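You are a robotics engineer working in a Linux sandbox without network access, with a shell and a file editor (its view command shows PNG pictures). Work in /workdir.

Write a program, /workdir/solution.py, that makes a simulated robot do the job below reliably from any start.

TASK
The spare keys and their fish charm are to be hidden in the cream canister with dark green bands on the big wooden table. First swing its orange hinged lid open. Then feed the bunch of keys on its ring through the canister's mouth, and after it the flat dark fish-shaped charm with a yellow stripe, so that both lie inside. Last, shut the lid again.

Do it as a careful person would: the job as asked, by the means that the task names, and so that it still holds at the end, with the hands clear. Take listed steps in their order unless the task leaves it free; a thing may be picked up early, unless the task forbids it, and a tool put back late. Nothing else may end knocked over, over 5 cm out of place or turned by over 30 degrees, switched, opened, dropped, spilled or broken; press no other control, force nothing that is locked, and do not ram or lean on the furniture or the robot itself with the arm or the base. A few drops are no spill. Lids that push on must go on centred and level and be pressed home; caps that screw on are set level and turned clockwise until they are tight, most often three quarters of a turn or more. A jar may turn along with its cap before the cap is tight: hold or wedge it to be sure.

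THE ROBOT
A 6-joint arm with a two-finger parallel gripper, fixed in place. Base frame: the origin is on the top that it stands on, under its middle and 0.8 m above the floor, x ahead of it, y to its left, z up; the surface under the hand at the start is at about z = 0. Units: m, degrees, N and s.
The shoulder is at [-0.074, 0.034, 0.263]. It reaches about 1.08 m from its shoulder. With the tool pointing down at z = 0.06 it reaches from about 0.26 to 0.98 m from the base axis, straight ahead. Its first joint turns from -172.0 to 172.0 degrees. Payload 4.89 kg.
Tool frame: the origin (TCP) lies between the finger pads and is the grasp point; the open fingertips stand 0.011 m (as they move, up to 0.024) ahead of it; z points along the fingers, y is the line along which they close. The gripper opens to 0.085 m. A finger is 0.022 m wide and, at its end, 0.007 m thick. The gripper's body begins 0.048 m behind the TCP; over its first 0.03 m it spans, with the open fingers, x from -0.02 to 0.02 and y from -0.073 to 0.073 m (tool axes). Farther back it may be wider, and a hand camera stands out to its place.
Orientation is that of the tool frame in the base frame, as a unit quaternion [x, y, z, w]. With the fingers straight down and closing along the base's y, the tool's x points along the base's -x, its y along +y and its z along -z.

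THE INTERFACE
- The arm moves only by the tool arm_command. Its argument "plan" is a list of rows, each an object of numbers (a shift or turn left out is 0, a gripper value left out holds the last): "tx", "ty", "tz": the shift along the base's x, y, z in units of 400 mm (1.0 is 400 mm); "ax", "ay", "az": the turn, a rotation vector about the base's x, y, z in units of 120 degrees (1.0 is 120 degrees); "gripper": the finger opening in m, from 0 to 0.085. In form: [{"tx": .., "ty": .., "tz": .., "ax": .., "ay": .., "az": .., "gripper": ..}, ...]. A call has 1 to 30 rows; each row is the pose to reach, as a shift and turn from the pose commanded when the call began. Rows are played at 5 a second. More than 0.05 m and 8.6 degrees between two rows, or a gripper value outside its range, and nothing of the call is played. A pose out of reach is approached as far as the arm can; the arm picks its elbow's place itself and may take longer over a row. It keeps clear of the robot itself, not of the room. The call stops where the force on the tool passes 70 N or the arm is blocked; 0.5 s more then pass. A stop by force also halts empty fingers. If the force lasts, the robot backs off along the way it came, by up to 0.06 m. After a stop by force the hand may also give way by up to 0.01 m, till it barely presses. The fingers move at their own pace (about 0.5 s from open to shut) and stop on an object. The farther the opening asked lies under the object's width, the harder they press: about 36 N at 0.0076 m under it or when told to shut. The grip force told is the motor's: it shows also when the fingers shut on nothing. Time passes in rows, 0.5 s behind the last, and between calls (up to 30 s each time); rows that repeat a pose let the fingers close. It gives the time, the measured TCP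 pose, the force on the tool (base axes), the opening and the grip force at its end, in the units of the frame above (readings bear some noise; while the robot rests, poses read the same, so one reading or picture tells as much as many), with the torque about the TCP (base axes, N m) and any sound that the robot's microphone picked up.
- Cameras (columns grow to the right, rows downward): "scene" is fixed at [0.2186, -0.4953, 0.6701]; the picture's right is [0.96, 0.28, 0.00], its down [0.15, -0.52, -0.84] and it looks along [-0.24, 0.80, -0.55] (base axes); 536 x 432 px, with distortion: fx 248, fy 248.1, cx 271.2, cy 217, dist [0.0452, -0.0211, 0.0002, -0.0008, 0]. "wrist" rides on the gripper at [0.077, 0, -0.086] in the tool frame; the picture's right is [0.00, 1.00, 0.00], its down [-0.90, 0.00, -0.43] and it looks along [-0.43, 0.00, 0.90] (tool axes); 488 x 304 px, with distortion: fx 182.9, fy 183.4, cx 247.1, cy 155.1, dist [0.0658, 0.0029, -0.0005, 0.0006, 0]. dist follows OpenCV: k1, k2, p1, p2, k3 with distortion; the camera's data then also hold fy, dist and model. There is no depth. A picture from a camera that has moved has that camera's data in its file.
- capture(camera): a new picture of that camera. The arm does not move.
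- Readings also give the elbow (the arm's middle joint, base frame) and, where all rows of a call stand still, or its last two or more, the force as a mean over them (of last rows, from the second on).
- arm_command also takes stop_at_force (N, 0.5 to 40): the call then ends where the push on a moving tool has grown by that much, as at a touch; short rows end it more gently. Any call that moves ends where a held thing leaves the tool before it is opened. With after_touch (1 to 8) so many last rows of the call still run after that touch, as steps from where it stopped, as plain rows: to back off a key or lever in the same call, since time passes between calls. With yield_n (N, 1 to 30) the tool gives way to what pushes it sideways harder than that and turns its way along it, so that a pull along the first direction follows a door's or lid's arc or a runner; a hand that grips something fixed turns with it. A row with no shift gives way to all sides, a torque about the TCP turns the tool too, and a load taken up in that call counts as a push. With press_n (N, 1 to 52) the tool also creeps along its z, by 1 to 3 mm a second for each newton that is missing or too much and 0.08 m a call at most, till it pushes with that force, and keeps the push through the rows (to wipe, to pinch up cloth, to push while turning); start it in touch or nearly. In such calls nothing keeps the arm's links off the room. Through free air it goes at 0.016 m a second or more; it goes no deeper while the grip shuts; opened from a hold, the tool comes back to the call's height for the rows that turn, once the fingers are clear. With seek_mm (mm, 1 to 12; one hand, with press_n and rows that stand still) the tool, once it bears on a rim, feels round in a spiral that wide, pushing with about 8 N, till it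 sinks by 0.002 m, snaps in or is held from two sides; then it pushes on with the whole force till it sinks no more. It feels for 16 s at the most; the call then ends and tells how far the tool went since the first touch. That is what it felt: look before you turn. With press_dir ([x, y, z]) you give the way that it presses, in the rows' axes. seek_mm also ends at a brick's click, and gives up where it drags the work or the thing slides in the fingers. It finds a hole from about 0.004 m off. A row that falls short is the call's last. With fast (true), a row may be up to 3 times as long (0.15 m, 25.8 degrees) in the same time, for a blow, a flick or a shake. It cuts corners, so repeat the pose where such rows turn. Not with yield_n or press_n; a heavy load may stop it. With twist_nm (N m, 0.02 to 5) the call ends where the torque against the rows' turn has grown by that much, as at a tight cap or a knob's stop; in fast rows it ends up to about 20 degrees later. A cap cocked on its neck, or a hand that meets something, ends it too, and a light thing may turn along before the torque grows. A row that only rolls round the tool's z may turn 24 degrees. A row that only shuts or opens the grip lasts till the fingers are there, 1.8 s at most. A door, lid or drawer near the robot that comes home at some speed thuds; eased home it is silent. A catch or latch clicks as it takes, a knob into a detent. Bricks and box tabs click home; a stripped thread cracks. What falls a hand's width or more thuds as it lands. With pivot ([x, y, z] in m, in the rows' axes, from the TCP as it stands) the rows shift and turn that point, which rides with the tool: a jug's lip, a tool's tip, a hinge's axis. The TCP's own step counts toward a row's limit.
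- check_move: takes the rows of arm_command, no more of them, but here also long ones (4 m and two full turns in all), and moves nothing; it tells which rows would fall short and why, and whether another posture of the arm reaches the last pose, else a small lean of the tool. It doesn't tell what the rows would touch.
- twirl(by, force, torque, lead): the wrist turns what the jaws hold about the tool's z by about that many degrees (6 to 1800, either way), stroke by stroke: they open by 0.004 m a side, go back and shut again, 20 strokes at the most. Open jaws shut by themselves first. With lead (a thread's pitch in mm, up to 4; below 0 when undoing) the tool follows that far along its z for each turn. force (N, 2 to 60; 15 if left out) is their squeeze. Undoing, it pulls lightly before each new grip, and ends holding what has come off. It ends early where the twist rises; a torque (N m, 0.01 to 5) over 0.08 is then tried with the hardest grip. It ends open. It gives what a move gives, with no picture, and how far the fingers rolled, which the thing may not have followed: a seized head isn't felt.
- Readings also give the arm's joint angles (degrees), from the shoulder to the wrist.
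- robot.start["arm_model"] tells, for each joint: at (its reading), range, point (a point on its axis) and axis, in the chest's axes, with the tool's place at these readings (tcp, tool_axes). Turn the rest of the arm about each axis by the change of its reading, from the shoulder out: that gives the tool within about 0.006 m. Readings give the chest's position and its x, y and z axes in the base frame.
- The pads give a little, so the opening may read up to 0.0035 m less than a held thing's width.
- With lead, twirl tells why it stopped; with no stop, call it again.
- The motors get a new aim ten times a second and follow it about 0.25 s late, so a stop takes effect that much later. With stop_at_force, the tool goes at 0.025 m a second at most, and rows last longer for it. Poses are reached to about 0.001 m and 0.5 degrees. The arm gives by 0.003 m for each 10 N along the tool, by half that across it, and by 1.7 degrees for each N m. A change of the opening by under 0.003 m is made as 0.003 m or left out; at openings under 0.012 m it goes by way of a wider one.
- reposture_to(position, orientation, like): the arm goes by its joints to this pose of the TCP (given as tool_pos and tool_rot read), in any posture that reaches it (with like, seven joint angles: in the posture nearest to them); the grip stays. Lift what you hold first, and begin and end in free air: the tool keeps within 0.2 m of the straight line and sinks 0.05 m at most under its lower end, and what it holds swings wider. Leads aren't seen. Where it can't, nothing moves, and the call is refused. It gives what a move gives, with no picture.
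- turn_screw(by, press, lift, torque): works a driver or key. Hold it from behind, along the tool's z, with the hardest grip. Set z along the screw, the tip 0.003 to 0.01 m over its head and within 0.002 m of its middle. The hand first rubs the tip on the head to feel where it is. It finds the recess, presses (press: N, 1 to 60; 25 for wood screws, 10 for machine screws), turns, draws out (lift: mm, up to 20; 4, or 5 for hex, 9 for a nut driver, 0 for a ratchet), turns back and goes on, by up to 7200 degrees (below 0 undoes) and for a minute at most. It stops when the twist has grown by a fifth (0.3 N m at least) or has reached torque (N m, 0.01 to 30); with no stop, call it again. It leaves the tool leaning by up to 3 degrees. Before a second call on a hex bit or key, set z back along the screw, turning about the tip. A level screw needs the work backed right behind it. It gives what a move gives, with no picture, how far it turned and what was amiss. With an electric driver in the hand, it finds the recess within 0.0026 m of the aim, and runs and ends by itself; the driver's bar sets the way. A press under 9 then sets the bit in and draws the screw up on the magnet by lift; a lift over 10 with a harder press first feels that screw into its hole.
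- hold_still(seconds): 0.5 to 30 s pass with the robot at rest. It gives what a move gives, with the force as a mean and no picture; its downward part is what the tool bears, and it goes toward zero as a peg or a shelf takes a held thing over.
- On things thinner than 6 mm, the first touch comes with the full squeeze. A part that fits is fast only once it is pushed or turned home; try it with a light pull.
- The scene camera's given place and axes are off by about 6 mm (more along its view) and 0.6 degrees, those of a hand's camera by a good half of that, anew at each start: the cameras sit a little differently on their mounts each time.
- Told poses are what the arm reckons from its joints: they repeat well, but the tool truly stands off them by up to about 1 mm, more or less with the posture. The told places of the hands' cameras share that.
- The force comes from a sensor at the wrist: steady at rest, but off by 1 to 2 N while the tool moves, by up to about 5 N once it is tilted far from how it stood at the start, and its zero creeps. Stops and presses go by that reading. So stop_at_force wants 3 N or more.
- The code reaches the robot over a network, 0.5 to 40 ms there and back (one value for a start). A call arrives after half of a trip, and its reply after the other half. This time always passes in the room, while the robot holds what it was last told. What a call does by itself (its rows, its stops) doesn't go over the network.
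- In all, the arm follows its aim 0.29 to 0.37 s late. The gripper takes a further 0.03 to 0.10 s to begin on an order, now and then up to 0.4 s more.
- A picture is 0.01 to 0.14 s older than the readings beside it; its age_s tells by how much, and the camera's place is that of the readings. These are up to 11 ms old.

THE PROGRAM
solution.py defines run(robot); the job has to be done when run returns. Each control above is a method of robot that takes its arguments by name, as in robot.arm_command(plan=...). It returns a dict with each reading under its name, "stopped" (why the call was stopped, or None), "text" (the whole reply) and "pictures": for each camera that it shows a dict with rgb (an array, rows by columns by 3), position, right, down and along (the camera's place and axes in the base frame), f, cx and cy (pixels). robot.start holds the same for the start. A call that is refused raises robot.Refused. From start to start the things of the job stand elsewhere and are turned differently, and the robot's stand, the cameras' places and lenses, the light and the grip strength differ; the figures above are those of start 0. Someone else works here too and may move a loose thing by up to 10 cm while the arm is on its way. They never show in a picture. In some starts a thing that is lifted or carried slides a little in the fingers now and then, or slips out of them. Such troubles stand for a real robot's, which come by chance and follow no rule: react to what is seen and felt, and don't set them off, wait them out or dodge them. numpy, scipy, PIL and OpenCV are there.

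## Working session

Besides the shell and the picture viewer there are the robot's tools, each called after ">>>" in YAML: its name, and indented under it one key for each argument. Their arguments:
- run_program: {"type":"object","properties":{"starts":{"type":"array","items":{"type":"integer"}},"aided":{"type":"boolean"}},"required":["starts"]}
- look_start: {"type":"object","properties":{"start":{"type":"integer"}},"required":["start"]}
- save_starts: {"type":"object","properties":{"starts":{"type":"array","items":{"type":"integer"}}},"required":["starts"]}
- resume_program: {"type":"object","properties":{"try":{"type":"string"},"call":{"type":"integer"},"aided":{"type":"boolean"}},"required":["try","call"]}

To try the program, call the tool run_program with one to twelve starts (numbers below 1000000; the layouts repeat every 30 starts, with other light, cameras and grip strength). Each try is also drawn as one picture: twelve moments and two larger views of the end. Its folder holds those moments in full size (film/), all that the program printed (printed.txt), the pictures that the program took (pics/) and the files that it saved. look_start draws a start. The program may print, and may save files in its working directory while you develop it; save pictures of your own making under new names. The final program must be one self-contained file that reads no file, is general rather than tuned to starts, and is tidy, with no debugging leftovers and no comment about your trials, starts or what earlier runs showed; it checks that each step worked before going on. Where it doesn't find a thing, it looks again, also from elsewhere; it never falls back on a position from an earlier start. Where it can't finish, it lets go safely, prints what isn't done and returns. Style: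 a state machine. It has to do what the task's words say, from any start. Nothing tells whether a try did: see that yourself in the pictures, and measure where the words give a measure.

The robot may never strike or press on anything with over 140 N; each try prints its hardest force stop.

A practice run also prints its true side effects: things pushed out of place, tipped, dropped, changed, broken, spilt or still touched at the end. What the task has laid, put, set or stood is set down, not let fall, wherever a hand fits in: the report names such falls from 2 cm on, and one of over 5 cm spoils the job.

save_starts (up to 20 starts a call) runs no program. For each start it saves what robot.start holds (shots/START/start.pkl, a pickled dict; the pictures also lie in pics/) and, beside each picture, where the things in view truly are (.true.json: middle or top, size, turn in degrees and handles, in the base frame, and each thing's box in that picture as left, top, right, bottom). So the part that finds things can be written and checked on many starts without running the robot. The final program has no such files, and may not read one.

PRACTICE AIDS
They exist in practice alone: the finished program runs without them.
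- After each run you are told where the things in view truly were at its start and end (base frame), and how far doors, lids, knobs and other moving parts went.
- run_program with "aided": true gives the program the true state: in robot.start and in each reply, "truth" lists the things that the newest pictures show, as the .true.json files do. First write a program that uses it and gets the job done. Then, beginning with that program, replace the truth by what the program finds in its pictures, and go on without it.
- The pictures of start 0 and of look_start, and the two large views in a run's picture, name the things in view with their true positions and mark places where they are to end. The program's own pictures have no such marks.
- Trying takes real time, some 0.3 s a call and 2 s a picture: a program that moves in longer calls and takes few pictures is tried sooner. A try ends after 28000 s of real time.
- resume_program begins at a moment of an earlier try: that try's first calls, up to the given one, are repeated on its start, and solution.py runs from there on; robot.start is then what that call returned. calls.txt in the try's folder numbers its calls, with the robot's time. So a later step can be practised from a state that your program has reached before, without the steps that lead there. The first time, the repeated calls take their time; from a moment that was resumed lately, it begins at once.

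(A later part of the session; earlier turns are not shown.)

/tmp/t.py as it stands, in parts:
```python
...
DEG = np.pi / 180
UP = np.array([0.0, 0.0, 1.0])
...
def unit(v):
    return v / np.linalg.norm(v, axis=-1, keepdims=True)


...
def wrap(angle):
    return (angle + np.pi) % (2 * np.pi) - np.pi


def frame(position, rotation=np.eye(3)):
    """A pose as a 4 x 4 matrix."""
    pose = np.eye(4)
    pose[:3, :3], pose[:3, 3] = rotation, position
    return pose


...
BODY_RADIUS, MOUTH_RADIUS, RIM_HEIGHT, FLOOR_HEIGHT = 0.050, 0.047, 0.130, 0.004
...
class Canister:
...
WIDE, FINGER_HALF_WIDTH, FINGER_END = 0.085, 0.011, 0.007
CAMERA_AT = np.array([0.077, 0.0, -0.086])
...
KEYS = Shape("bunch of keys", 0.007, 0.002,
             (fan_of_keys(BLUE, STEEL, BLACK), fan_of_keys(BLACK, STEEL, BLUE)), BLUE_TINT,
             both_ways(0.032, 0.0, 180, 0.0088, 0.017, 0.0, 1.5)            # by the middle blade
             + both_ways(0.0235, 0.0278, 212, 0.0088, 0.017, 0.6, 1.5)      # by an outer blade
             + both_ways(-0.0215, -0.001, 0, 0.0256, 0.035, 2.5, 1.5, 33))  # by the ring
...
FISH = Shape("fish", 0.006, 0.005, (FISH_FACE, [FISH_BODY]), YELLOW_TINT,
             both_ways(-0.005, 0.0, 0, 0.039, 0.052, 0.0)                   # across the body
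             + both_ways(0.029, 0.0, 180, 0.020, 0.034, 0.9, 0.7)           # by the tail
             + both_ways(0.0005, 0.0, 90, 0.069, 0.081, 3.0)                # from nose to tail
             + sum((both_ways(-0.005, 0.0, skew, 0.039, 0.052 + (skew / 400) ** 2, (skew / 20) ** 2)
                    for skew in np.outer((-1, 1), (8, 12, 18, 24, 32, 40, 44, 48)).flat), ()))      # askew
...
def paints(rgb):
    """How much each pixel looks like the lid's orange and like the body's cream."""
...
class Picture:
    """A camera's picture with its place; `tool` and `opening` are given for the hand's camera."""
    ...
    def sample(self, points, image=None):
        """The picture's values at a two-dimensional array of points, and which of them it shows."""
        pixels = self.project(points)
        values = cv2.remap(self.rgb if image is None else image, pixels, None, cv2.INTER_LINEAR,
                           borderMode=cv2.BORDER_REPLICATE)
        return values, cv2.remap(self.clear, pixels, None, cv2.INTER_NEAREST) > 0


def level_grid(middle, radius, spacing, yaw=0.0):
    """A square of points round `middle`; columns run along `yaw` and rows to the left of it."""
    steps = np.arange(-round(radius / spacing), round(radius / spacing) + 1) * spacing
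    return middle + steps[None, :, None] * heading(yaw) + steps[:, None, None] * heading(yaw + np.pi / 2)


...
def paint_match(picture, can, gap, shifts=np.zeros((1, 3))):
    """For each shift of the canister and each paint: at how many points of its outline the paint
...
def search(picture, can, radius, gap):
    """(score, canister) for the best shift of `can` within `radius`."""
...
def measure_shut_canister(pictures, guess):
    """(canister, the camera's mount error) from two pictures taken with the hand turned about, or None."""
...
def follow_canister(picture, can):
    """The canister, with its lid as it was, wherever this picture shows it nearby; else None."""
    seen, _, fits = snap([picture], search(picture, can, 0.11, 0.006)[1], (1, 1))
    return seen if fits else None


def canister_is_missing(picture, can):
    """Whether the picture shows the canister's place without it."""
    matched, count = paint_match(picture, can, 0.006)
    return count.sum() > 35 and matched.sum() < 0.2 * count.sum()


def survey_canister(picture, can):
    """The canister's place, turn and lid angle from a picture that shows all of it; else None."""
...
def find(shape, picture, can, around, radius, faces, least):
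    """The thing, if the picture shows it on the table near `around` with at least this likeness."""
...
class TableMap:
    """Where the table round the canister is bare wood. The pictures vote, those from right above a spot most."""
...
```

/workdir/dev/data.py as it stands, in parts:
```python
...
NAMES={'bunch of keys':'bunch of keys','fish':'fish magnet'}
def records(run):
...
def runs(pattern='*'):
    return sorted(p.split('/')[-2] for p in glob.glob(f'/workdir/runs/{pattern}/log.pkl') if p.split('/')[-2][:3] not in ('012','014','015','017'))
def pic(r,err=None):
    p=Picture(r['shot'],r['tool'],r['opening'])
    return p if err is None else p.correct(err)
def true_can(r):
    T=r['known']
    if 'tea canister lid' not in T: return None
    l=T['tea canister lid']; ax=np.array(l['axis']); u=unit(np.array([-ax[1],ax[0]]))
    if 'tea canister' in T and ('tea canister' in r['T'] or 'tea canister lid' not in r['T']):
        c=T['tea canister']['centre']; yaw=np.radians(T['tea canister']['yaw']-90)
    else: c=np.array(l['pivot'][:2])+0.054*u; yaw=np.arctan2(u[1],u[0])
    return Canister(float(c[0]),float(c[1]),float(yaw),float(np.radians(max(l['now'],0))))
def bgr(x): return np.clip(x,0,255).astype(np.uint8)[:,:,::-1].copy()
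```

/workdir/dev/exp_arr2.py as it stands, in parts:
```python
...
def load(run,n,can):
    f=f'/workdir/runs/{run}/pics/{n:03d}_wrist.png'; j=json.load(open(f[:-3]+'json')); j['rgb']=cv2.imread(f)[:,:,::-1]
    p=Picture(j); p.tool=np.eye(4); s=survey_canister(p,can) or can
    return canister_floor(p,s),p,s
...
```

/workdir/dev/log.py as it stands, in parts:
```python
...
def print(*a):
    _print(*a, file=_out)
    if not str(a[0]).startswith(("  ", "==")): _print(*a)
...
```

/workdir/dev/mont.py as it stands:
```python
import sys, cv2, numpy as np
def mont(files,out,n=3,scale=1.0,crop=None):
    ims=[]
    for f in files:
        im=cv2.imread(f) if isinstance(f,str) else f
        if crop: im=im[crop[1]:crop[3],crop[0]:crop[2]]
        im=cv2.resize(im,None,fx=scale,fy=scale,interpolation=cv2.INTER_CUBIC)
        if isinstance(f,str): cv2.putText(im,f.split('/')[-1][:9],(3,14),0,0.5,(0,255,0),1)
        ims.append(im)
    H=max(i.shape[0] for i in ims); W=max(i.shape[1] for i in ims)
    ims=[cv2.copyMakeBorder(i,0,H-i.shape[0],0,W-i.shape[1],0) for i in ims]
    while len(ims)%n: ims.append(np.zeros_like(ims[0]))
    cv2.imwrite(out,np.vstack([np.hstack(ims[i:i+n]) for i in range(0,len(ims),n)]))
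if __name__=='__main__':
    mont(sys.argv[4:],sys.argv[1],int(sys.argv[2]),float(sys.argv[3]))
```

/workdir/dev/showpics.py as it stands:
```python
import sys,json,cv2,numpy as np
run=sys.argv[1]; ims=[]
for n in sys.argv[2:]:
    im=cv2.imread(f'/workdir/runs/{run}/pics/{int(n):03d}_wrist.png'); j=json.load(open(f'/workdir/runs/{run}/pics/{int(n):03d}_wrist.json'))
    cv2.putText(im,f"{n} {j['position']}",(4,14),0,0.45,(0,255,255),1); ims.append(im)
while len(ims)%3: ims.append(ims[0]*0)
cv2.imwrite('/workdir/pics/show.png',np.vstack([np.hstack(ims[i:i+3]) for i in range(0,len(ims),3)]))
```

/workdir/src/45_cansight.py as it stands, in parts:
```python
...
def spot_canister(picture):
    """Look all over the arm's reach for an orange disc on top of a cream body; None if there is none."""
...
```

View /workdir/pics/z.png

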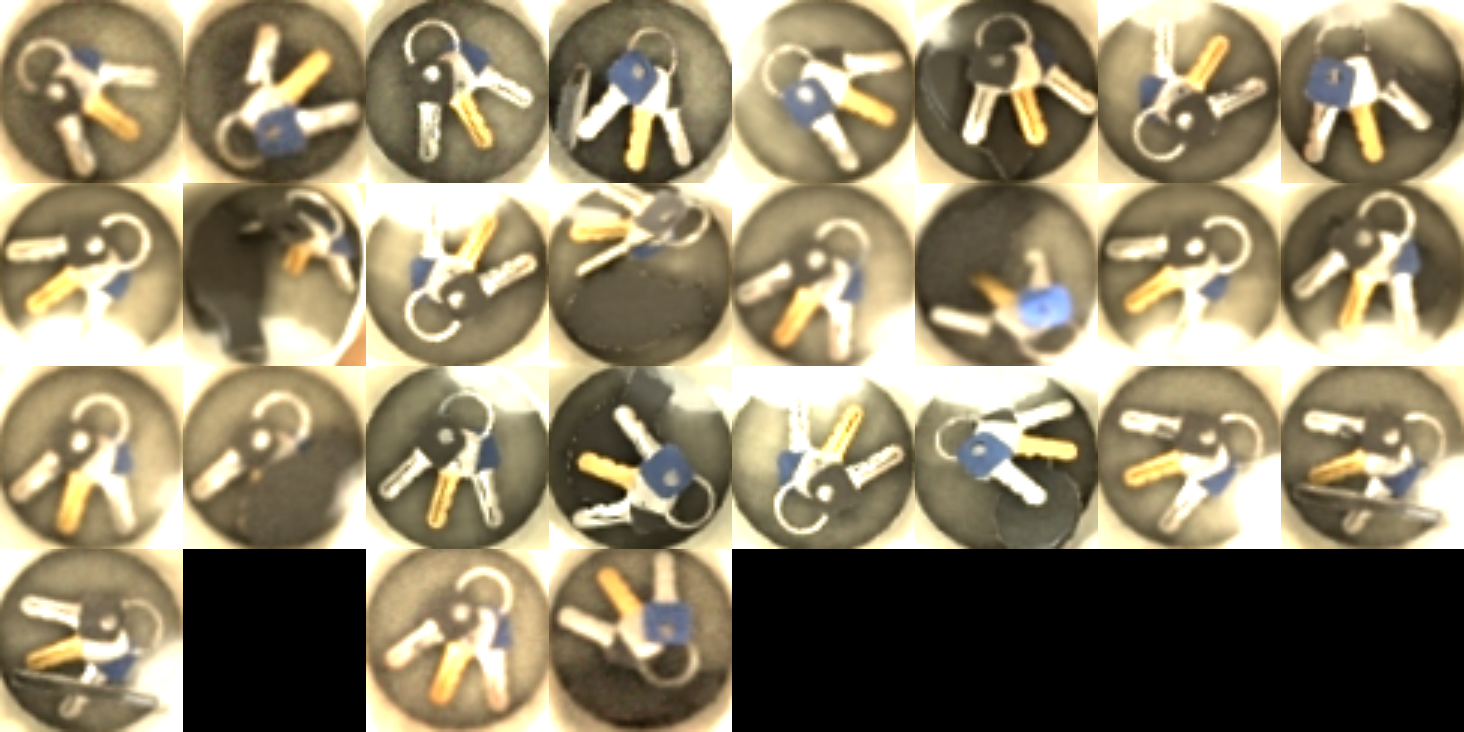

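```bash
cd /workdir; grep -h "slipped" runs/*/printed.txt | sed 's/.*: the/the/' | sort | uniq -c; cat > dev/exp_arr3.py <<'E'
import sys; sys.path.insert(0,'/workdir/dev')
from exp_arr2 import *
def fine(p,can,sp=0.0005):
    grid = level_grid(can.foot + (FLOOR_HEIGHT + 0.004) * UP, 0.045, sp, can.yaw)
    rgb, shown = p.sample(grid)
    return rgb, shown & (np.linalg.norm(grid - can.foot, axis=-1) < 0.04)
def det(rgb,shown,a=3,b=9):
    level = np.log(rgb[..., 1] + 10)
    return (cv2.GaussianBlur(level, (0, 0), a) - cv2.GaussianBlur(level, (0, 0), b)) * shown
def ch(f1,f0,a=3,b=9):
    now=det(*f1,a,b); be=np.zeros_like(now) if f0 is None else det(*f0,a,b)
    return float(np.sqrt(cv2.matchTemplate(np.pad(be, 9), now, cv2.TM_SQDIFF).min() / f1[1].sum()))
if __name__=='__main__':
    c=Canister(0.494,0.477,np.radians(8-90),np.radians(107))
    F=[]
    for f in sorted(glob.glob('/workdir/runs/039_start344/pics/*wrist.png')):
        j=json.load(open(f[:-3]+'json')); n=int(f[-13:-10])
        if n>=64 and np.hypot(j['position'][0]-c.x,j['position'][1]-c.y)<0.02 and j['position'][2]>0.29:
            _,p,s=load('039_start344',n,c); F.append((n,p,s,fine(p,s))); print(n,p.eye,np.degrees(np.arctan2(*p.axes[0][1::-1])).round(),np.array([s.x,s.y,np.degrees(s.yaw)]))
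    for a,b in((3,9),(4,12),(5,20)):
        print(a,b)
        for n,p,s,f in F: print(n,' '.join('%.3f'%ch(f,g[3],a,b) for g in F))
E
python3 dev/exp_arr3.py
```

```text
      2 The keys slipped out of the fingers.
      1 middle FAIL the bunch of keys slipped out of the fingers z 0.064
      1 middle FAIL the bunch of keys slipped out of the fingers z 0.067
      1 outer FAIL the bunch of keys slipped out of the fingers z 0.060
      1 outer FAIL the bunch of keys slipped out of the fingers z 0.063
      1 outer FAIL the bunch of keys slipped out of the fingers z 0.065
      3 outer FAIL the bunch of keys slipped out of the fingers z 0.075
      1 outer FAIL the bunch of keys slipped out of the fingers z 0.130
      1 ring25 0 24 FAIL the bunch of keys slipped out of the fingers
      1 ring30 0 0 FAIL the bunch of keys slipped out of the fingers
     39 the bunch of keys slipped out of the fingers
      6 the keys slipped out of the fingers
64 [0.4965 0.4803 0.3004] 90.0 [  0.4967   0.4825 -80.969 ]
92 [0.4968 0.4799 0.3007] 90.0 [  0.4963   0.4823 -81.0829]
95 [0.4957 0.4798 0.32  ] 0.0 [  0.4987   0.4776 -81.3039]
115 [0.497  0.4806 0.3203] 0.0 [  0.4991   0.4781 -81.3572]
134 [0.4967 0.4799 0.3203] 0.0 [  0.4992   0.4779 -81.15  ]
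152 [0.4962 0.4805 0.32  ] 0.0 [  0.4986   0.4775 -81.4659]
170 [0.4974 0.4803 0.3202] 0.0 [  0.4993   0.4779 -81.2053]
188 [0.497  0.4814 0.3201] 0.0 [  0.4992   0.4781 -81.4122]
205 [0.4964 0.4804 0.3204] 0.0 [  0.4989   0.4778 -81.3469]
223 [0.4961 0.4803 0.3197] 0.0 [  0.4987   0.4777 -81.3834]
241 [0.4964 0.4802 0.3205] 0.0 [  0.499    0.478  -81.3696]
257 [0.4968 0.4803 0.3205] 0.0 [  0.499    0.4781 -81.2718]
274 [0.4969 0.4806 0.32  ] 0.0 [  0.4988   0.4779 -81.432 ]
292 [0.4968 0.4813 0.3203] 0.0 [  0.494   0.477 -82.   ]
308 [0.4973 0.481  0.3203] 0.0 [  0.4988   0.4779 -81.3443]
325 [0.4975 0.4815 0.3196] 0.0 [  0.4992   0.478  -81.2804]
342 [0.4973 0.4817 0.3194] 1.0 [  0.4987   0.4781 -81.5065]
358 [0.4972 0.4811 0.3203] 0.0 [  0.4979   0.4775 -81.7549]
3 9
64 0.000 0.072 0.081 0.085 0.084 0.086 0.087 0.086 0.082 0.086 0.084 0.082 0.082 0.109 0.082 0.084 0.082 0.082
92 0.072 0.000 0.068 0.070 0.068 0.071 0.067 0.070 0.070 0.069 0.068 0.067 0.065 0.118 0.069 0.070 0.066 0.069
95 0.081 0.068 0.000 0.036 0.031 0.034 0.032 0.034 0.027 0.029 0.031 0.029 0.027 0.041 0.026 0.032 0.028 0.025
115 0.085 0.070 0.036 0.000 0.032 0.030 0.031 0.025 0.034 0.035 0.031 0.031 0.034 0.053 0.033 0.030 0.032 0.040
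134 0.084 0.068 0.031 0.032 0.000 0.036 0.027 0.028 0.035 0.028 0.034 0.032 0.030 0.061 0.030 0.028 0.029 0.038
152 0.086 0.071 0.034 0.030 0.036 0.000 0.037 0.029 0.032 0.035 0.034 0.035 0.033 0.044 0.035 0.032 0.036 0.036
170 0.087 0.067 0.032 0.031 0.027 0.037 0.000 0.027 0.035 0.028 0.030 0.032 0.029 0.061 0.030 0.026 0.027 0.038
188 0.086 0.070 0.034 0.025 0.028 0.029 0.027 0.000 0.030 0.034 0.029 0.032 0.029 0.051 0.031 0.026 0.029 0.034
205 0.082 0.070 0.027 0.034 0.035 0.032 0.035 0.030 0.000 0.033 0.029 0.026 0.025 0.048 0.025 0.031 0.031 0.030
223 0.086 0.069 0.029 0.035 0.028 0.035 0.028 0.034 0.033 0.000 0.030 0.031 0.026 0.047 0.029 0.032 0.026 0.036
241 0.084 0.068 0.031 0.031 0.034 0.034 0.030 0.029 0.029 0.030 0.000 0.030 0.024 0.047 0.028 0.030 0.027 0.033
257 0.082 0.067 0.029 0.031 0.032 0.035 0.032 0.032 0.026 0.031 0.030 0.000 0.025 0.053 0.023 0.030 0.028 0.035
274 0.082 0.065 0.027 0.034 0.030 0.033 0.029 0.029 0.025 0.026 0.024 0.025 0.000 0.046 0.021 0.030 0.026 0.030
292 0.109 0.118 0.041 0.053 0.061 0.044 0.061 0.051 0.048 0.047 0.047 0.053 0.046 0.000 0.042 0.053 0.042 0.041
308 0.082 0.069 0.026 0.033 0.030 0.035 0.030 0.031 0.025 0.029 0.028 0.023 0.021 0.042 0.000 0.031 0.025 0.030
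325 0.084 0.070 0.032 0.030 0.028 0.032 0.026 0.026 0.031 0.032 0.030 0.030 0.030 0.053 0.031 0.000 0.028 0.037
342 0.082 0.066 0.028 0.032 0.029 0.036 0.027 0.029 0.031 0.026 0.027 0.028 0.026 0.042 0.025 0.028 0.000 0.034
358 0.082 0.069 0.025 0.040 0.038 0.036 0.038 0.034 0.030 0.036 0.033 0.035 0.030 0.041 0.030 0.037 0.034 0.000
4 12
64 0.000 0.067 0.078 0.083 0.081 0.084 0.083 0.083 0.079 0.082 0.082 0.081 0.080 0.108 0.080 0.081 0.079 0.079
92 0.067 0.000 0.066 0.069 0.068 0.071 0.066 0.067 0.068 0.067 0.066 0.067 0.065 0.119 0.070 0.068 0.066 0.067
95 0.078 0.066 0.000 0.034 0.030 0.034 0.029 0.030 0.024 0.026 0.028 0.027 0.024 0.046 0.023 0.030 0.026 0.023
115 0.083 0.069 0.034 0.000 0.030 0.028 0.027 0.023 0.030 0.033 0.028 0.029 0.032 0.055 0.031 0.027 0.031 0.039
134 0.081 0.068 0.030 0.030 0.000 0.035 0.025 0.025 0.033 0.027 0.031 0.032 0.028 0.062 0.029 0.027 0.027 0.037
152 0.084 0.071 0.034 0.028 0.035 0.000 0.036 0.029 0.031 0.034 0.033 0.034 0.032 0.050 0.033 0.031 0.036 0.036
170 0.083 0.066 0.029 0.027 0.025 0.036 0.000 0.025 0.032 0.026 0.027 0.030 0.028 0.062 0.028 0.024 0.025 0.036
188 0.083 0.067 0.030 0.023 0.025 0.029 0.025 0.000 0.027 0.031 0.026 0.031 0.027 0.053 0.029 0.023 0.027 0.033
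205 0.079 0.068 0.024 0.030 0.033 0.031 0.032 0.027 0.000 0.030 0.026 0.023 0.023 0.051 0.022 0.028 0.029 0.028
223 0.082 0.067 0.026 0.033 0.027 0.034 0.026 0.031 0.030 0.000 0.027 0.029 0.024 0.051 0.026 0.030 0.024 0.035
241 0.082 0.066 0.028 0.028 0.031 0.033 0.027 0.026 0.026 0.027 0.000 0.027 0.023 0.050 0.025 0.027 0.026 0.031
257 0.081 0.067 0.027 0.029 0.032 0.034 0.030 0.031 0.023 0.029 0.027 0.000 0.023 0.055 0.021 0.028 0.027 0.034
274 0.080 0.065 0.024 0.032 0.028 0.032 0.028 0.027 0.023 0.024 0.023 0.023 0.000 0.050 0.019 0.028 0.024 0.029
292 0.108 0.119 0.046 0.055 0.062 0.050 0.062 0.053 0.051 0.051 0.050 0.055 0.050 0.000 0.045 0.055 0.047 0.046
308 0.080 0.070 0.023 0.031 0.029 0.033 0.028 0.029 0.022 0.026 0.025 0.021 0.019 0.045 0.000 0.029 0.023 0.029
325 0.081 0.068 0.030 0.027 0.027 0.031 0.024 0.023 0.028 0.030 0.027 0.028 0.028 0.055 0.029 0.000 0.026 0.035
342 0.079 0.066 0.026 0.031 0.027 0.036 0.025 0.027 0.029 0.024 0.026 0.027 0.024 0.047 0.023 0.026 0.000 0.031
358 0.079 0.067 0.023 0.039 0.037 0.036 0.036 0.033 0.028 0.035 0.031 0.034 0.029 0.046 0.029 0.035 0.031 0.000
5 20
64 0.000 0.072 0.090 0.095 0.094 0.095 0.094 0.095 0.088 0.092 0.092 0.093 0.091 0.120 0.092 0.093 0.093 0.091
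92 0.072 0.000 0.076 0.078 0.077 0.082 0.075 0.076 0.077 0.076 0.076 0.079 0.076 0.129 0.081 0.077 0.077 0.079
95 0.090 0.076 0.000 0.035 0.034 0.036 0.033 0.030 0.024 0.027 0.029 0.030 0.024 0.063 0.023 0.033 0.028 0.028
115 0.095 0.078 0.035 0.000 0.030 0.032 0.026 0.023 0.030 0.034 0.028 0.030 0.032 0.071 0.033 0.027 0.034 0.044
134 0.094 0.077 0.034 0.030 0.000 0.039 0.025 0.023 0.033 0.030 0.033 0.034 0.031 0.076 0.032 0.027 0.029 0.045
152 0.095 0.082 0.036 0.032 0.039 0.000 0.040 0.035 0.035 0.035 0.038 0.038 0.036 0.068 0.034 0.035 0.039 0.041
170 0.094 0.075 0.033 0.026 0.025 0.040 0.000 0.025 0.031 0.030 0.029 0.031 0.030 0.075 0.031 0.024 0.028 0.043
188 0.095 0.076 0.030 0.023 0.023 0.035 0.025 0.000 0.028 0.031 0.026 0.033 0.027 0.069 0.030 0.023 0.029 0.039
205 0.088 0.077 0.024 0.030 0.033 0.035 0.031 0.028 0.000 0.029 0.026 0.023 0.022 0.067 0.021 0.029 0.032 0.033
223 0.092 0.076 0.027 0.034 0.030 0.035 0.030 0.031 0.029 0.000 0.028 0.033 0.023 0.068 0.027 0.031 0.024 0.040
241 0.092 0.076 0.029 0.028 0.033 0.038 0.029 0.026 0.026 0.028 0.000 0.028 0.023 0.066 0.026 0.027 0.029 0.038
257 0.093 0.079 0.030 0.030 0.034 0.038 0.031 0.033 0.023 0.033 0.028 0.000 0.024 0.070 0.024 0.029 0.032 0.041
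274 0.091 0.076 0.024 0.032 0.031 0.036 0.030 0.027 0.022 0.023 0.023 0.024 0.000 0.067 0.019 0.028 0.025 0.035
292 0.120 0.129 0.063 0.071 0.076 0.068 0.075 0.069 0.067 0.068 0.066 0.070 0.067 0.000 0.062 0.071 0.065 0.061
308 0.092 0.081 0.023 0.033 0.032 0.034 0.031 0.030 0.021 0.027 0.026 0.024 0.019 0.062 0.000 0.031 0.026 0.034
325 0.093 0.077 0.033 0.027 0.027 0.035 0.024 0.023 0.029 0.031 0.027 0.029 0.028 0.071 0.031 0.000 0.030 0.042
342 0.093 0.077 0.028 0.034 0.029 0.039 0.028 0.029 0.032 0.024 0.029 0.032 0.025 0.065 0.026 0.030 0.000 0.036
358 0.091 0.079 0.028 0.044 0.045 0.041 0.043 0.039 0.033 0.040 0.038 0.041 0.035 0.061 0.034 0.042 0.036 0.000
```

>>> save_starts:
  starts: [337]

```text
shots/337: start.pkl, pics/000_scene.true.json, pics/000_wrist.true.json
```

```bash
cd /workdir; grep -l "no free way" runs/*/printed.txt; grep -h "no free way" runs/0[23]*/printed.txt | sort | uniq -c; head -12 runs/039_start337/calls.txt; for n in runs/039_start337/pics/0{0,1}*json; do echo $n $(cut -c1-45 $n); done
```

```text
runs/030_start56/printed.txt
runs/032_start211/printed.txt
runs/034_start211/printed.txt
runs/039_start337/printed.txt
      4 FIND_CANISTER: there is no free way to the next place
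     16 PICK: there is no free way to the next place
1 3.9 s arm_command
2 7.0 s arm_command
3 7.0 s capture
4 8.6 s arm_command
5 8.7 s capture
6 12.1 s arm_command
7 12.2 s capture
8 15.1 s arm_command
9 15.1 s capture
10 18.2 s arm_command
11 18.2 s capture
12 21.4 s arm_command
runs/039_start337/pics/000_scene.json {"position": [0.2167, 0.6499, 0.8284], "right
runs/039_start337/pics/000_wrist.json {"position": [-0.4285, 0.4355, 0.5021], "righ
runs/039_start337/pics/004_wrist.json {"position": [-0.0008, 0.4073, 0.4428], "righ
runs/039_start337/pics/006_wrist.json {"position": [-0.0172, 0.4043, 0.4428], "righ
runs/039_start337/pics/009_wrist.json {"position": [0.1892, 0.3524, 0.4423], "right
runs/039_start337/pics/011_wrist.json {"position": [0.3602, 0.2243, 0.4419], "right
runs/039_start337/pics/014_wrist.json {"position": [0.4345, 0.0247, 0.4427], "right
runs/039_start337/pics/016_wrist.json {"position": [0.3884, -0.1829, 0.442], "right
runs/039_start337/pics/019_wrist.json {"position": [0.2366, -0.3316, 0.4423], "righ
```

```bash
cd /workdir; for n in runs/039_start337/pics/0{0,1,2,3,4,5}*json; do echo $n $(cut -c1-45 $n); done 2>/dev/null | head -24; cat runs/030_start56/printed.txt | cut -c1-150 | head; cat runs/034_start211/printed.txt | cut -c1-150 | head -20; cat > /tmp/e.py <<'E'
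import sys; sys.path.insert(0,'/workdir/dev')
from data import *
st=pickle.load(open('/workdir/shots/337/start.pkl','rb'))
pose=frame(st['tool_pos'],Rotation.from_quat(st['tool_rot']).as_matrix())
P=[Picture(st['pictures']['wrist'],pose,st['opening']),Picture(st['pictures']['scene'])]
print([spot_canister(p) for p in P])
print(''.join(open('/workdir/src/45_cansight.py').readlines()[:112]))
E
python3 /tmp/e.py; python3 dev/showpics.py 039_start337 0 4 6 9 11 14
```

```text
runs/039_start337/pics/000_scene.json {"position": [0.2167, 0.6499, 0.8284], "right
runs/039_start337/pics/000_wrist.json {"position": [-0.4285, 0.4355, 0.5021], "righ
runs/039_start337/pics/004_wrist.json {"position": [-0.0008, 0.4073, 0.4428], "righ
runs/039_start337/pics/006_wrist.json {"position": [-0.0172, 0.4043, 0.4428], "righ
runs/039_start337/pics/009_wrist.json {"position": [0.1892, 0.3524, 0.4423], "right
runs/039_start337/pics/011_wrist.json {"position": [0.3602, 0.2243, 0.4419], "right
runs/039_start337/pics/014_wrist.json {"position": [0.4345, 0.0247, 0.4427], "right
runs/039_start337/pics/016_wrist.json {"position": [0.3884, -0.1829, 0.442], "right
runs/039_start337/pics/019_wrist.json {"position": [0.2366, -0.3316, 0.4423], "righ
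runs/039_start337/pics/021_wrist.json {"position": [0.2366, -0.3316, 0.4423], "righ
runs/039_start337/pics/023_wrist.json {"position": [0.3881, -0.1825, 0.4416], "righ
runs/039_start337/pics/026_wrist.json {"position": [0.4348, 0.0251, 0.4428], "right
runs/039_start337/pics/028_wrist.json {"position": [0.3602, 0.2248, 0.4424], "right
runs/039_start337/pics/031_wrist.json {"position": [0.189, 0.3515, 0.4421], "right"
runs/039_start337/pics/033_wrist.json {"position": [0.0611, 0.5002, 0.3171], "right
runs/039_start337/pics/037_wrist.json {"position": [0.0601, 0.5002, 0.3174], "right
runs/039_start337/pics/041_wrist.json {"position": [0.1358, 0.5362, 0.2976], "right
runs/039_start337/pics/055_wrist.json {"position": [0.1797, 0.5254, 0.318], "right"
runs/039_start337/pics/057_wrist.json {"position": [0.1796, 0.5256, 0.2683], "right
MOVED call 33 t 76 pick bunch of keys [0.045, 0.444] -54.0 -> [0.037, 0.438] -54.0 tool [0.08 0.44 0.07] [0.08 0.44 0.06]
MOVED call 34 t 78 pick bunch of keys [0.037, 0.438] -54.0 -> [-0.007, 0.402] -50.0 tool [0.08 0.44 0.06] [0.08 0.44 0.03]
PICK: the fingers missed the bunch of keys
FEED: the bunch of keys slipped out of the fingers
PICK: there is no free way to the next place
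PICK: there is no free way to the next place
PICK: there is no free way to the next place
PICK: there is no free way to the next place
PICK: there is no free way to the next place
PICK: there is no free way to the next place
FIND_CANISTER: there is no free way to the next place
[None, Canister(x=np.float64(0.05500000000000003), y=np.float64(0.5565), yaw=0.0, angle=0.0)]
# ------------------------------------------------------------------------- seeing the canister

def lid_outline():
    """Points round the lid and its tab, and the outward directions there, in the lid's frame."""
    around = heading(np.linspace(15, 345, 44) * DEG)
    points, normals = [[HINGE_BACK, 0, 0] + LID_RADIUS * around], [around]
    for side in (-1, 1):
        points.append([(x, side * TAB_WIDTH / 2, 0) for x in TAB_END - np.linspace(0.002, 0.011, 5)])
        normals.append([(0, side, 0)] * 5)
    points.append([(TAB_END, y, 0) for y in np.linspace(-0.008, 0.008, 6)])
    normals.append([(1, 0, 0)] * 6)
    return np.concatenate(points), np.concatenate(normals)


LID_POINTS, LID_NORMALS = lid_outline()


def outline(can, eye):
    """The canister's outline as seen from `eye`: points, outward directions, and the paint inside."""
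    lid = can.lid_frame()
    eye_at_lid = (eye - lid[:3, 3]) @ lid[:3, :3]
    edge_shows = ((eye_at_lid - LID_POINTS) * LID_NORMALS).sum(-1) > 0
    lid_points = apply(lid, LID_POINTS + np.outer(edge_shows != (eye_at_lid[2] > 0), LID_THICKNESS * UP))
    lid_normals = LID_NORMALS @ lid[:3, :3].T

    around = circle(1.0, count=48)
    offset = (eye - can.foot) * [1, 1, 0]
    wall_shows = around @ offset > BODY_RADIUS
    points = can.foot + BODY_RADIUS * around + np.outer(~wall_shows, RIM_HEIGHT * UP)
    normals, tangents = around, np.cross(UP, around)
    if np.linalg.norm(offset) > 1.3 * BODY_RADIUS:
        grazing = np.arccos(BODY_RADIUS / np.linalg.norm(offset))
        sides = heading(np.arctan2(offset[1], offset[0]) + np.repeat([-grazing, grazing], 12))
        heights = np.outer(np.tile(np.linspace(0.01, 0.12, 12), 2), UP)
        points = np.concatenate([points, can.foot + BODY_RADIUS * sides + heights])
        normals, tangents = np.concatenate([normals, sides]), np.concatenate([tangents, np.tile(UP, (24, 1))])
    at_lid = (points - lid[:3, 3]) @ lid[:3, :3]
    part = at_lid[:, 2] / (at_lid[:, 2] - eye_at_lid[2])
    crossing = at_lid + part[:, None] * (eye_at_lid - at_lid)
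    beside_lid = np.hypot(crossing[:, 0] - HINGE_BACK, crossing[:, 1]) > LID_RADIUS + 0.002
    free = (part < -0.02) | (part > 1) | beside_lid

    points, normals = np.concatenate([lid_points, points[free]]), np.concatenate([lid_normals, normals[free]])
    across = unit(np.cross(np.concatenate([np.cross(lid[:3, 2], lid_normals), tangents[free]]), eye - points))
    outward = across * np.sign((across * normals).sum(-1, keepdims=True))
    return points, outward, np.where(np.arange(len(points)) < len(lid_points), ORANGE, CREAM)


def paint_match(picture, can, gap, shifts=np.zeros((1, 3))):
    """For each shift of the canister and each paint: at how many points of its outline the paint
    shows `gap` inside and not `gap` outside, and how many points are in the picture."""
    points, outward, paint = outline(can, picture.eye)
    points = points + shifts[:, None]
    inner, inner_shown = picture.sample(points - gap * outward, picture.paints)
    outer, outer_shown = picture.sample(points + gap * outward, picture.paints)
    counted = (inner_shown & outer_shown)[..., None] * np.eye(2)[paint]
    return (counted * (inner - outer)).sum(1), counted.sum(1)


def search(picture, can, radius, gap):
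    """(score, canister) for the best shift of `can` within `radius`."""
    shifts = level_grid(np.zeros(3), radius, gap).reshape(-1, 3)
    matched, count = paint_match(picture, can, gap, shifts)
    scores = matched.sum(-1) / (count.sum(-1) + 30)
    x, y, _ = can.foot + shifts[scores.argmax()]
    return scores.max(), replace(can, x=x, y=y)


def spot_canister(picture):
    """Look all over the arm's reach for an orange disc on top of a cream body; None if there is none."""
    spots = level_grid(np.zeros(3), 1.12, 0.008)
    score = np.zeros(spots.shape[:2])
    for point, outward in zip(circle(LID_RADIUS, LID_TOP, 8), circle(0.009, count=8)):
        inner, shown = picture.sample(spots + point - outward, picture.paints)
        score += shown * (inner - picture.sample(spots + point + outward, picture.paints)[0])[..., ORANGE]
    reach = np.linalg.norm(spots, axis=-1)
    peaks = (score == cv2.dilate(score, np.ones((7, 7)))) & (reach > 0.3) & (reach < 1.12)
    best = 0.1, None
    for x, y, _ in spots[peaks][np.argsort(-score[peaks])[:40]]:
        can = search(picture, Canister(x, y), 0.018, 0.0045)[1]
        matched, count = paint_match(picture, can, 0.0045)
        likeness = np.maximum(matched[0] / (count[0] + 8), 0).prod()
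        if likeness > best[0]:
            best = likeness, can
    return best[1]


def edges(picture, can, reach):
    """Where the picture's colour edges lie, within `reach` pixels of the canister's outline.

    Gives how each outline point moves outward with (x, y, yaw, lid angle, the camera's place on the
    hand), how far outward its edge lies, both in pixels, and how clear that edge is.
    """
    points, outward, paint = outline(can, picture.eye)
    pixel = np.linalg.norm(points - picture.eye, axis=-1, keepdims=True) / picture.shot["f"]
    steps = np.arange(-reach - 2, reach + 2.1, 0.2)
    profiles = points[:, None] + (pixel * steps)[..., None] * outward[:, None]
    rgb, shown = picture.sample(profiles)
    painted = picture.sample(profiles, picture.paints)[0][np.arange(len(points)), :, paint]
    contrast = np.linalg.norm(rgb[:, 15:-5] - rgb[:, 5:-15], axis=-1)
    strength = contrast * (0.35 + painted[:, :-20]) * (1.2 - painted[:, 20:])
    offsets = steps[10:-10][(strength / (1 + (steps[10:-10] / reach) ** 2)).argmax(-1)]
    lid, of_lid = can.lid_frame(), (paint == ORANGE)[:, None]
    motions = [*np.eye(3)[:2], of_lid * np.cross(UP, points - can.foot),
               of_lid * np.cross(points - lid[:3, 3], lid[:3, 1]), *-picture.tool[:3, :3].T]
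    slopes = np.column_stack([(motion * outward).sum(-1) for motion in motions]) / pixel
    keep = shown.all(-1)
    return slopes[keep], offsets[keep], ramp(strength.max(-1), 8, 50)[keep]


def snap(pictures, can, turns=(0, 0), mount_slack=0.0):
    """Fit the canister to the pictures' edges: (canister, the camera's mount error, whether it fits well).
```

View /workdir/pics/show.png

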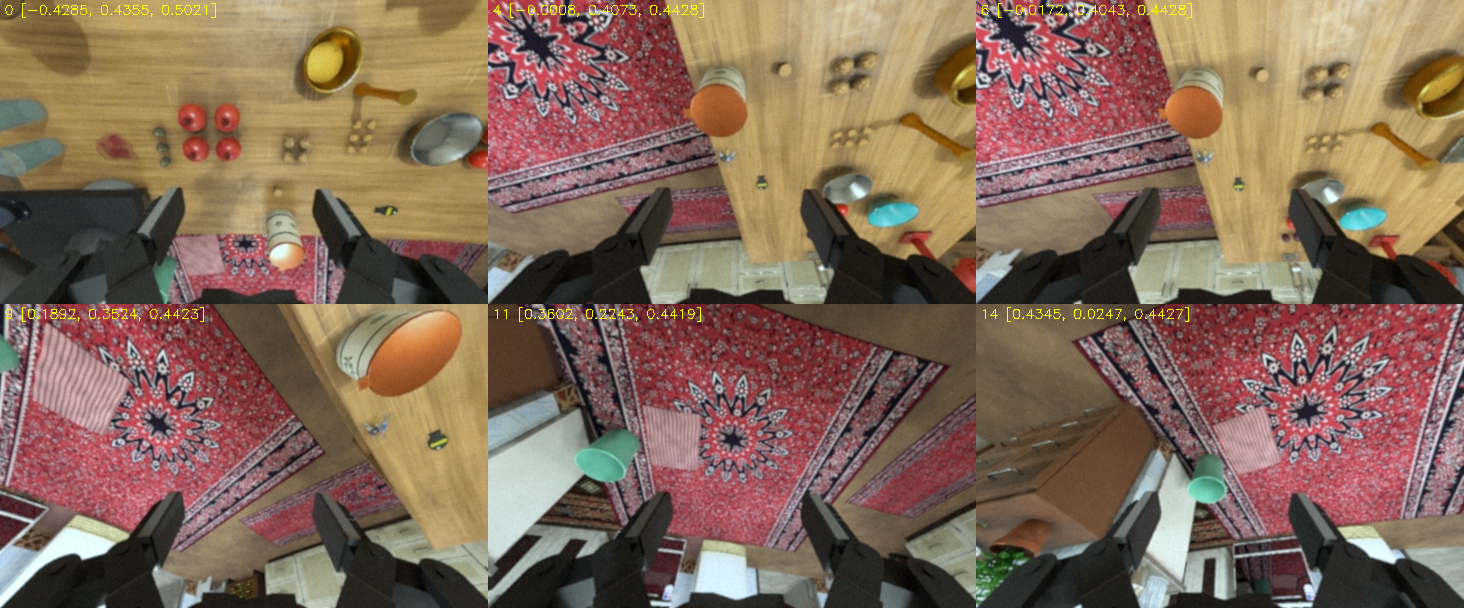

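```bash
cd /workdir; cat > dev/exp_spot.py <<'E'
import sys; sys.path.insert(0,'/workdir/dev')
from data import *
import json
def loadp(run,n,opening=WIDE):
    f=f'/workdir/runs/{run}/pics/{n:03d}_wrist.png'; j=json.load(open(f[:-3]+'json')); j['rgb']=cv2.imread(f)[:,:,::-1]
    C=np.array([j['right'],j['down'],j['along']]).T; al=unit(np.array([-0.43,0,0.903])); Ct=np.column_stack([[0,1,0],np.cross(al,[0,1,0]),al]); R=C@Ct.T
    return Picture(j,frame(np.array(j['position'])-R@CAMERA_AT,R),opening)
if __name__=='__main__':
    ims=[]
    for n in (0,4,6,9,31):
        p=loadp('039_start337',n); c=search(p,Canister(0.059,0.549),0.018,0.0045)[1]
        m,k=paint_match(p,c,0.0045); print(n,c,m,k,np.maximum(m[0]/(k[0]+8),0).prod(),spot_canister(p))
        o=np.dstack([p.paints[...,1],p.paints[...,0]*0,p.paints[...,0]])*255
        ims+=[bgr(p.rgb),np.uint8(o)]
    cv2.imwrite('/workdir/pics/z.png',np.vstack([np.hstack(ims[2:5]+[]),np.hstack(ims[5:8])]))
E
python3 dev/exp_spot.py; cat dev/test_can.py | head -50
```

```text
0 Canister(x=np.float64(0.0635), y=np.float64(0.549), yaw=0.0, angle=0.0) [[ 0.     11.7853]] [[ 0. 38.]] 0.0 None
4 Canister(x=np.float64(0.059), y=np.float64(0.5535), yaw=0.0, angle=0.0) [[40.0851  2.947 ]] [[60. 35.]] 0.040401077255799 None
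6 Canister(x=np.float64(0.059), y=np.float64(0.5535), yaw=0.0, angle=0.0) [[37.384   2.9552]] [[60. 36.]] 0.03692438889712948 None
9 Canister(x=np.float64(0.059), y=np.float64(0.5535), yaw=0.0, angle=0.0) [[39.69    6.0938]] [[58. 41.]] 0.07478719820470825 None
31 Canister(x=np.float64(0.059), y=np.float64(0.549), yaw=0.0, angle=0.0) [[33.8804  6.8433]] [[54. 29.]] 0.10106887531854153 Canister(x=np.float64(0.059500000000000025), y=np.float64(0.551), yaw=0.0, angle=0.0)
import sys; sys.path.insert(0,'/workdir/dev')
from data import *
import time
cal={}
for run in runs(sys.argv[1] if len(sys.argv)>1 else '*'):
    R=records(run)
    f=[r for r in R if r['state']=='find_canister'][-1]; M=[r for r in R if r['state']=='measure_canister'][:2]
    tc=true_can(M[-1]); t0=time.time()
    sc,can=spot_canister(pic(f))
    out=measure_shut_canister([pic(r) for r in M],can)
    if out is None: print(run,'None'); continue
    c,err,q,n=out; cal[run]=err
    print('%-12s spot %.2f %4.1f | err %5.1f %5.1f yaw %5.1f mount'%(run,sc,1000*np.linalg.norm(can.foot-tc.foot),*(1000*(c.foot-tc.foot)[:2]),wrap(c.yaw-tc.yaw)/DEG),(1000*err).round(1),'q %.2f %d  %.1fs'%(q,n,time.time()-t0))
pickle.dump(cal,open('/workdir/dev/cal.pkl','wb'))
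```

View /workdir/pics/z.png

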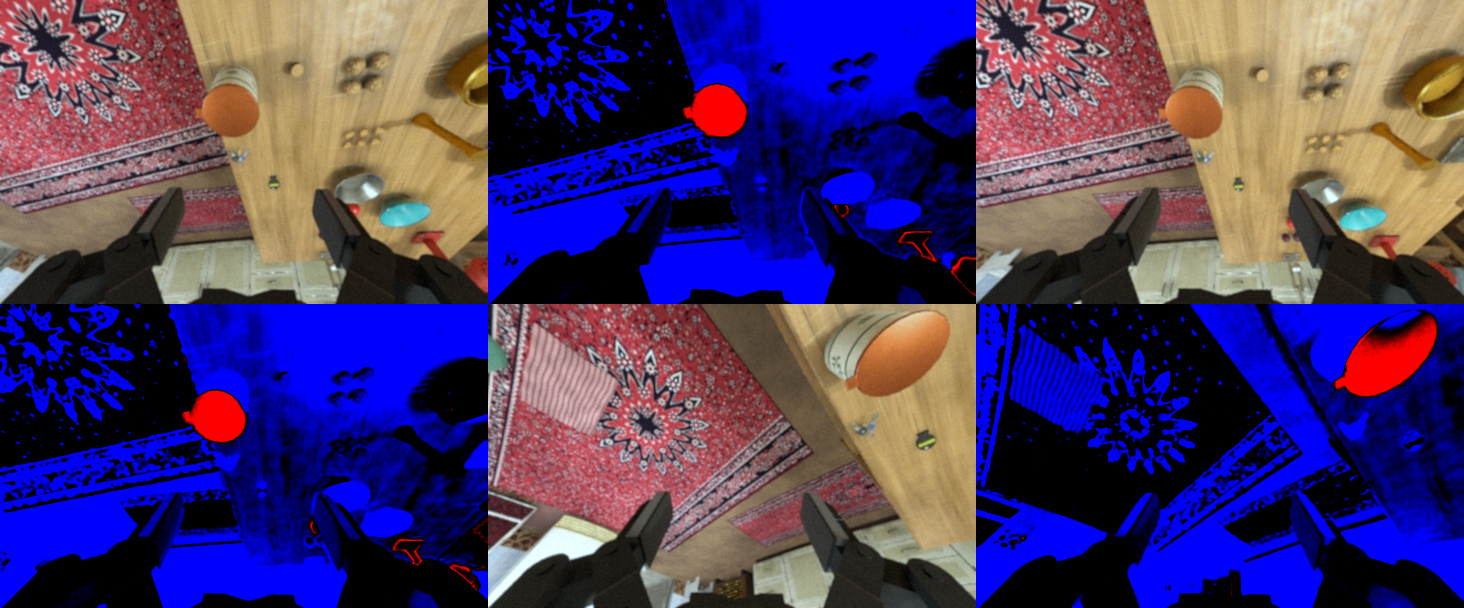

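```bash
cd /workdir; cat > dev/exp_cast.py <<'E'
import sys; sys.path.insert(0,'/workdir/dev')
from exp_spot import *
rows={}
for run in sorted(os.listdir('/workdir/runs')):
    if int(run[:3])<18: continue
    st=int(run.split('start')[1])
    F=sorted(glob.glob(f'/workdir/runs/{run}/pics/*wrist.png'))
    W=[];G=[]
    for f in F[:14]:
        p=loadp(run,int(f[-13:-10]))
        if p.eye[2]>0.34 or p.eye[2]<0.1: continue
        x=p.rgb[:190].reshape(-1,3)+1; r,g,b=x.T
        m=(g/r>0.62)&(g/r<0.95)&(b/g>0.4)&(b/g<0.85)&(r>80)&(r<245)
        if m.mean()>0.3: W.append(np.median(np.c_[g/r,b/r,r][m],0))
        G.append(p.rgb[296:,190:300].reshape(-1,3).mean(0))
    if W:
        G=np.median(G,0); rows[st]=np.r_[np.median(W,0),G[1]/G[0],G[2]/G[0],G[0],np.ptp(np.array(W)[:,1])]
K=sorted(rows,key=lambda k:rows[k][1]); A=np.array([rows[k] for k in K]); print(len(K))
for k in K[:6]+K[-10:]: print(k,rows[k])
print(np.percentile(A,[0,5,25,50,75,95,100],axis=0)); print(np.corrcoef(A[:,1],A[:,4])[0,1],np.corrcoef(A[:,0],A[:,3])[0,1], np.std(A[:,1]/A[:,4])/np.mean(A[:,1]/A[:,4]),np.std(A[:,1])/np.mean(A[:,1]))
pickle.dump(rows,open('/workdir/dev/cast.pkl','wb'))
E
time python3 dev/exp_cast.py
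```

```text
123
15 [  0.7004   0.4224 216.       0.7777   0.6635  68.8938   0.0527]
89 [  0.7089   0.4286 192.       0.6976   0.3941 108.9591   0.058 ]
205 [  0.7228   0.4286 201.       0.7764   0.5697  79.1784   0.0425]
83 [  0.7204   0.4301 187.       0.743    0.5956  65.9443   0.0571]
58 [  0.7327   0.4413 184.       0.8175   0.6326  41.567    0.0572]
36 [  0.7321   0.4444 203.       0.8053   0.701   47.9602   0.0777]
318 [  0.7885   0.5138 202.       0.8746   0.7334  40.7591   0.0884]
86 [  0.7989   0.5143 193.       0.857    0.7257  61.3761   0.0839]
320 [  0.801    0.5144 176.       0.9086   0.7834  37.9534   0.0403]
61 [  0.7839   0.5167 171.5      0.9304   0.8531  38.017    0.0521]
13 [  0.7897   0.5232 207.       0.7548   0.5406 118.8341   0.0576]
46 [  0.7828   0.525  210.       0.8495   0.7242  42.3955   0.0528]
326 [  0.7721   0.5263 208.       0.8658   0.6887  43.7      0.0698]
78 [  0.7888   0.5367 196.5      0.6878   0.5316 103.0443   0.1038]
93 [  0.8105   0.5414 169.       0.8399   0.6969  32.3852   0.0742]
337 [  0.8564   0.5735 191.       0.8652   0.7595  52.7886   0.    ]
[[  0.7004   0.4224 165.       0.5037   0.3941  28.4364   0.    ]
 [  0.727    0.4457 173.2      0.6693   0.4785  34.1959   0.0357]
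 [  0.7431   0.4608 191.       0.7656   0.588   40.8438   0.0547]
 [  0.7532   0.4731 199.5      0.8187   0.6508  46.5205   0.0662]
 [  0.7645   0.4894 210.       0.8474   0.7049  71.6821   0.0772]
 [  0.7944   0.5165 219.85     0.9001   0.7682 105.6702   0.0991]
 [  0.8564   0.5735 228.       0.9494   0.8531 142.9591   0.1364]]
0.27573071789735637 0.3803051325694942 0.15486462 0.051486466
real	0m48.638s
user	0m45.801s
sys	0m1.218s
```

```bash
cd /workdir; cat > dev/exp_cast2.py <<'E'
# perception under other colour casts: each logged run's pictures are recoloured so that its wood has the given (g/r, b/r)
import sys; sys.path.insert(0,'/workdir/dev')
import os; os.environ['OMP_NUM_THREADS']='1'; os.environ['OPENBLAS_NUM_THREADS']='1'
from data import *
from multiprocessing import Pool
cv2.setNumThreads(1)
CAST=pickle.load(open('/workdir/dev/cast.pkl','rb'))
def recolour(r,to):
    if to is None: return r
    w=CAST[int(r['run'].split('start')[1])]; g=np.array([1,to[0]/w[0],to[1]/w[1]]); g/=g@[0.3,0.55,0.15]
    r=dict(r); r['shot']=dict(r['shot'],rgb=np.uint8(np.clip(r['shot']['rgb']*g+0.5,0,255))); return r
def one(a):
    run,to=a; R=[recolour(r,to) for r in records(run)]; C=Counter()
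    def note(k,ok): C[k,'n']+=1; C[k,'bad']+=not ok
    M=[r for r in R if r['state']=='measure_canister'][-2:]
    f=[r for r in R if r['state']=='find_canister'][-1]; tc=true_can(f)
    c=spot_canister(pic(f)); note('spot',c is not None and np.linalg.norm(c.foot-tc.foot)<0.03)
    tc=true_can(M[-1]); o=measure_shut_canister([pic(r) for r in M],Canister(*M[0]['can']))
    note('measure',o is not None and np.linalg.norm(o[0].foot-tc.foot)<0.004 and abs(wrap(o[0].yaw-tc.yaw))<10*DEG)
    for r in R:
        if r['state'] in('find_canister','measure_canister') or r.get('can') is None: continue
        p=pic(r,r['mount']); c=Canister(*r['can']); tc=true_can(r)
        if np.linalg.norm(c.foot-tc.foot)>0.006: continue
        if r['state']=='check_canister':
            s=survey_canister(p,c); note('survey',s is not None and np.linalg.norm(s.foot-tc.foot)<0.005 and abs(s.angle-tc.angle)<6*DEG)
        else:
            s=follow_canister(p,c); note('look',not(np.linalg.norm(s.foot-c.foot)>0.008 if s else canister_is_missing(p,c)))
            if r['state'] in('feed','check_inside','lift_lid'): note('follow',s is not None)
        if r['state']=='pick' and r['target'] and NAMES[r['target']] in r['T']:
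            T=r['T'][NAMES[r['target']]]; sh=KEYS if r['target']==KEYS.name else FISH; P=np.array(T['centre'])
            if P[2]<0.01 and p.sample(P[None,None])[1].all() and np.linalg.norm(p.eye[:2]-P[:2])<0.15:
                s=find(sh,p,c,P+[0.01,0.01,0],0.05,(0,1),0.6); note(sh.name[-4:],s is not None and np.hypot(s.x-P[0],s.y-P[1])<0.012)
    ps=[pic(r,r['mount']) for r in R if r['state'] in('find_canister','measure_canister','lift_lid','check_canister')][:6]
    C['bare','n']+=1; C['bare','bad']+=(TableMap(ps,Canister(*M[0]['can']),np.zeros(3)).distances*0.004>0.04).mean()
    return C
if __name__=='__main__':
    RS=[r for p in('029*','031*','032*','037*') for r in runs(p)][::int(sys.argv[1])]
    with Pool(2) as P:
        for to in [None,(0.66,0.37),(0.69,0.40),(0.82,0.55),(0.85,0.58),(0.88,0.62),(0.76,0.56),(0.82,0.47),(0.69,0.47)]:
            C=sum(P.map(one,[(r,to) for r in RS]),Counter())
            print(to,' '.join('%s %.3g/%d'%(k,C[k,'bad'],C[k,'n']) for k in('spot','measure','survey','look','follow','keys','fish','bare')),flush=True)
E
time python3 dev/exp_cast2.py 2
```

```text
None spot 0/18 measure 0/18 survey 3/50 look 0/329 follow 3/133 keys 0/61 fish 0/52 bare 2.71/18
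(0.66, 0.37) spot 10/18 measure 1/18 survey 15/50 look 19/329 follow 40/133 keys 32/61 fish 28/52 bare 2.6/18
(0.69, 0.4) spot 0/18 measure 0/18 survey 8/50 look 2/329 follow 16/133 keys 13/61 fish 0/52 bare 2.77/18
(0.82, 0.55) spot 0/18 measure 0/18 survey 3/50 look 0/329 follow 6/133 keys 0/61 fish 0/52 bare 2.54/18
(0.85, 0.58) spot 2/18 measure 0/18 survey 3/50 look 5/329 follow 22/133 keys 0/61 fish 0/52 bare 2.42/18
(0.88, 0.62) spot 14/18 measure 1/18 survey 4/50 look 45/329 follow 60/133 keys 1/61 fish 0/52 bare 2.09/18
(0.76, 0.56) spot 0/18 measure 1/18 survey 2/50 look 0/329 follow 3/133 keys 0/61 fish 0/52 bare 2.1/18
(0.82, 0.47) spot 0/18 measure 0/18 survey 3/50 look 0/329 follow 3/133 keys 0/61 fish 0/52 bare 2.69/18
(0.69, 0.47) spot 0/18 measure 0/18 survey 10/50 look 1/329 follow 3/133 keys 0/61 fish 0/52 bare 2.49/18
real	7m36.836s
user	12m59.298s
sys	0m59.181s
```

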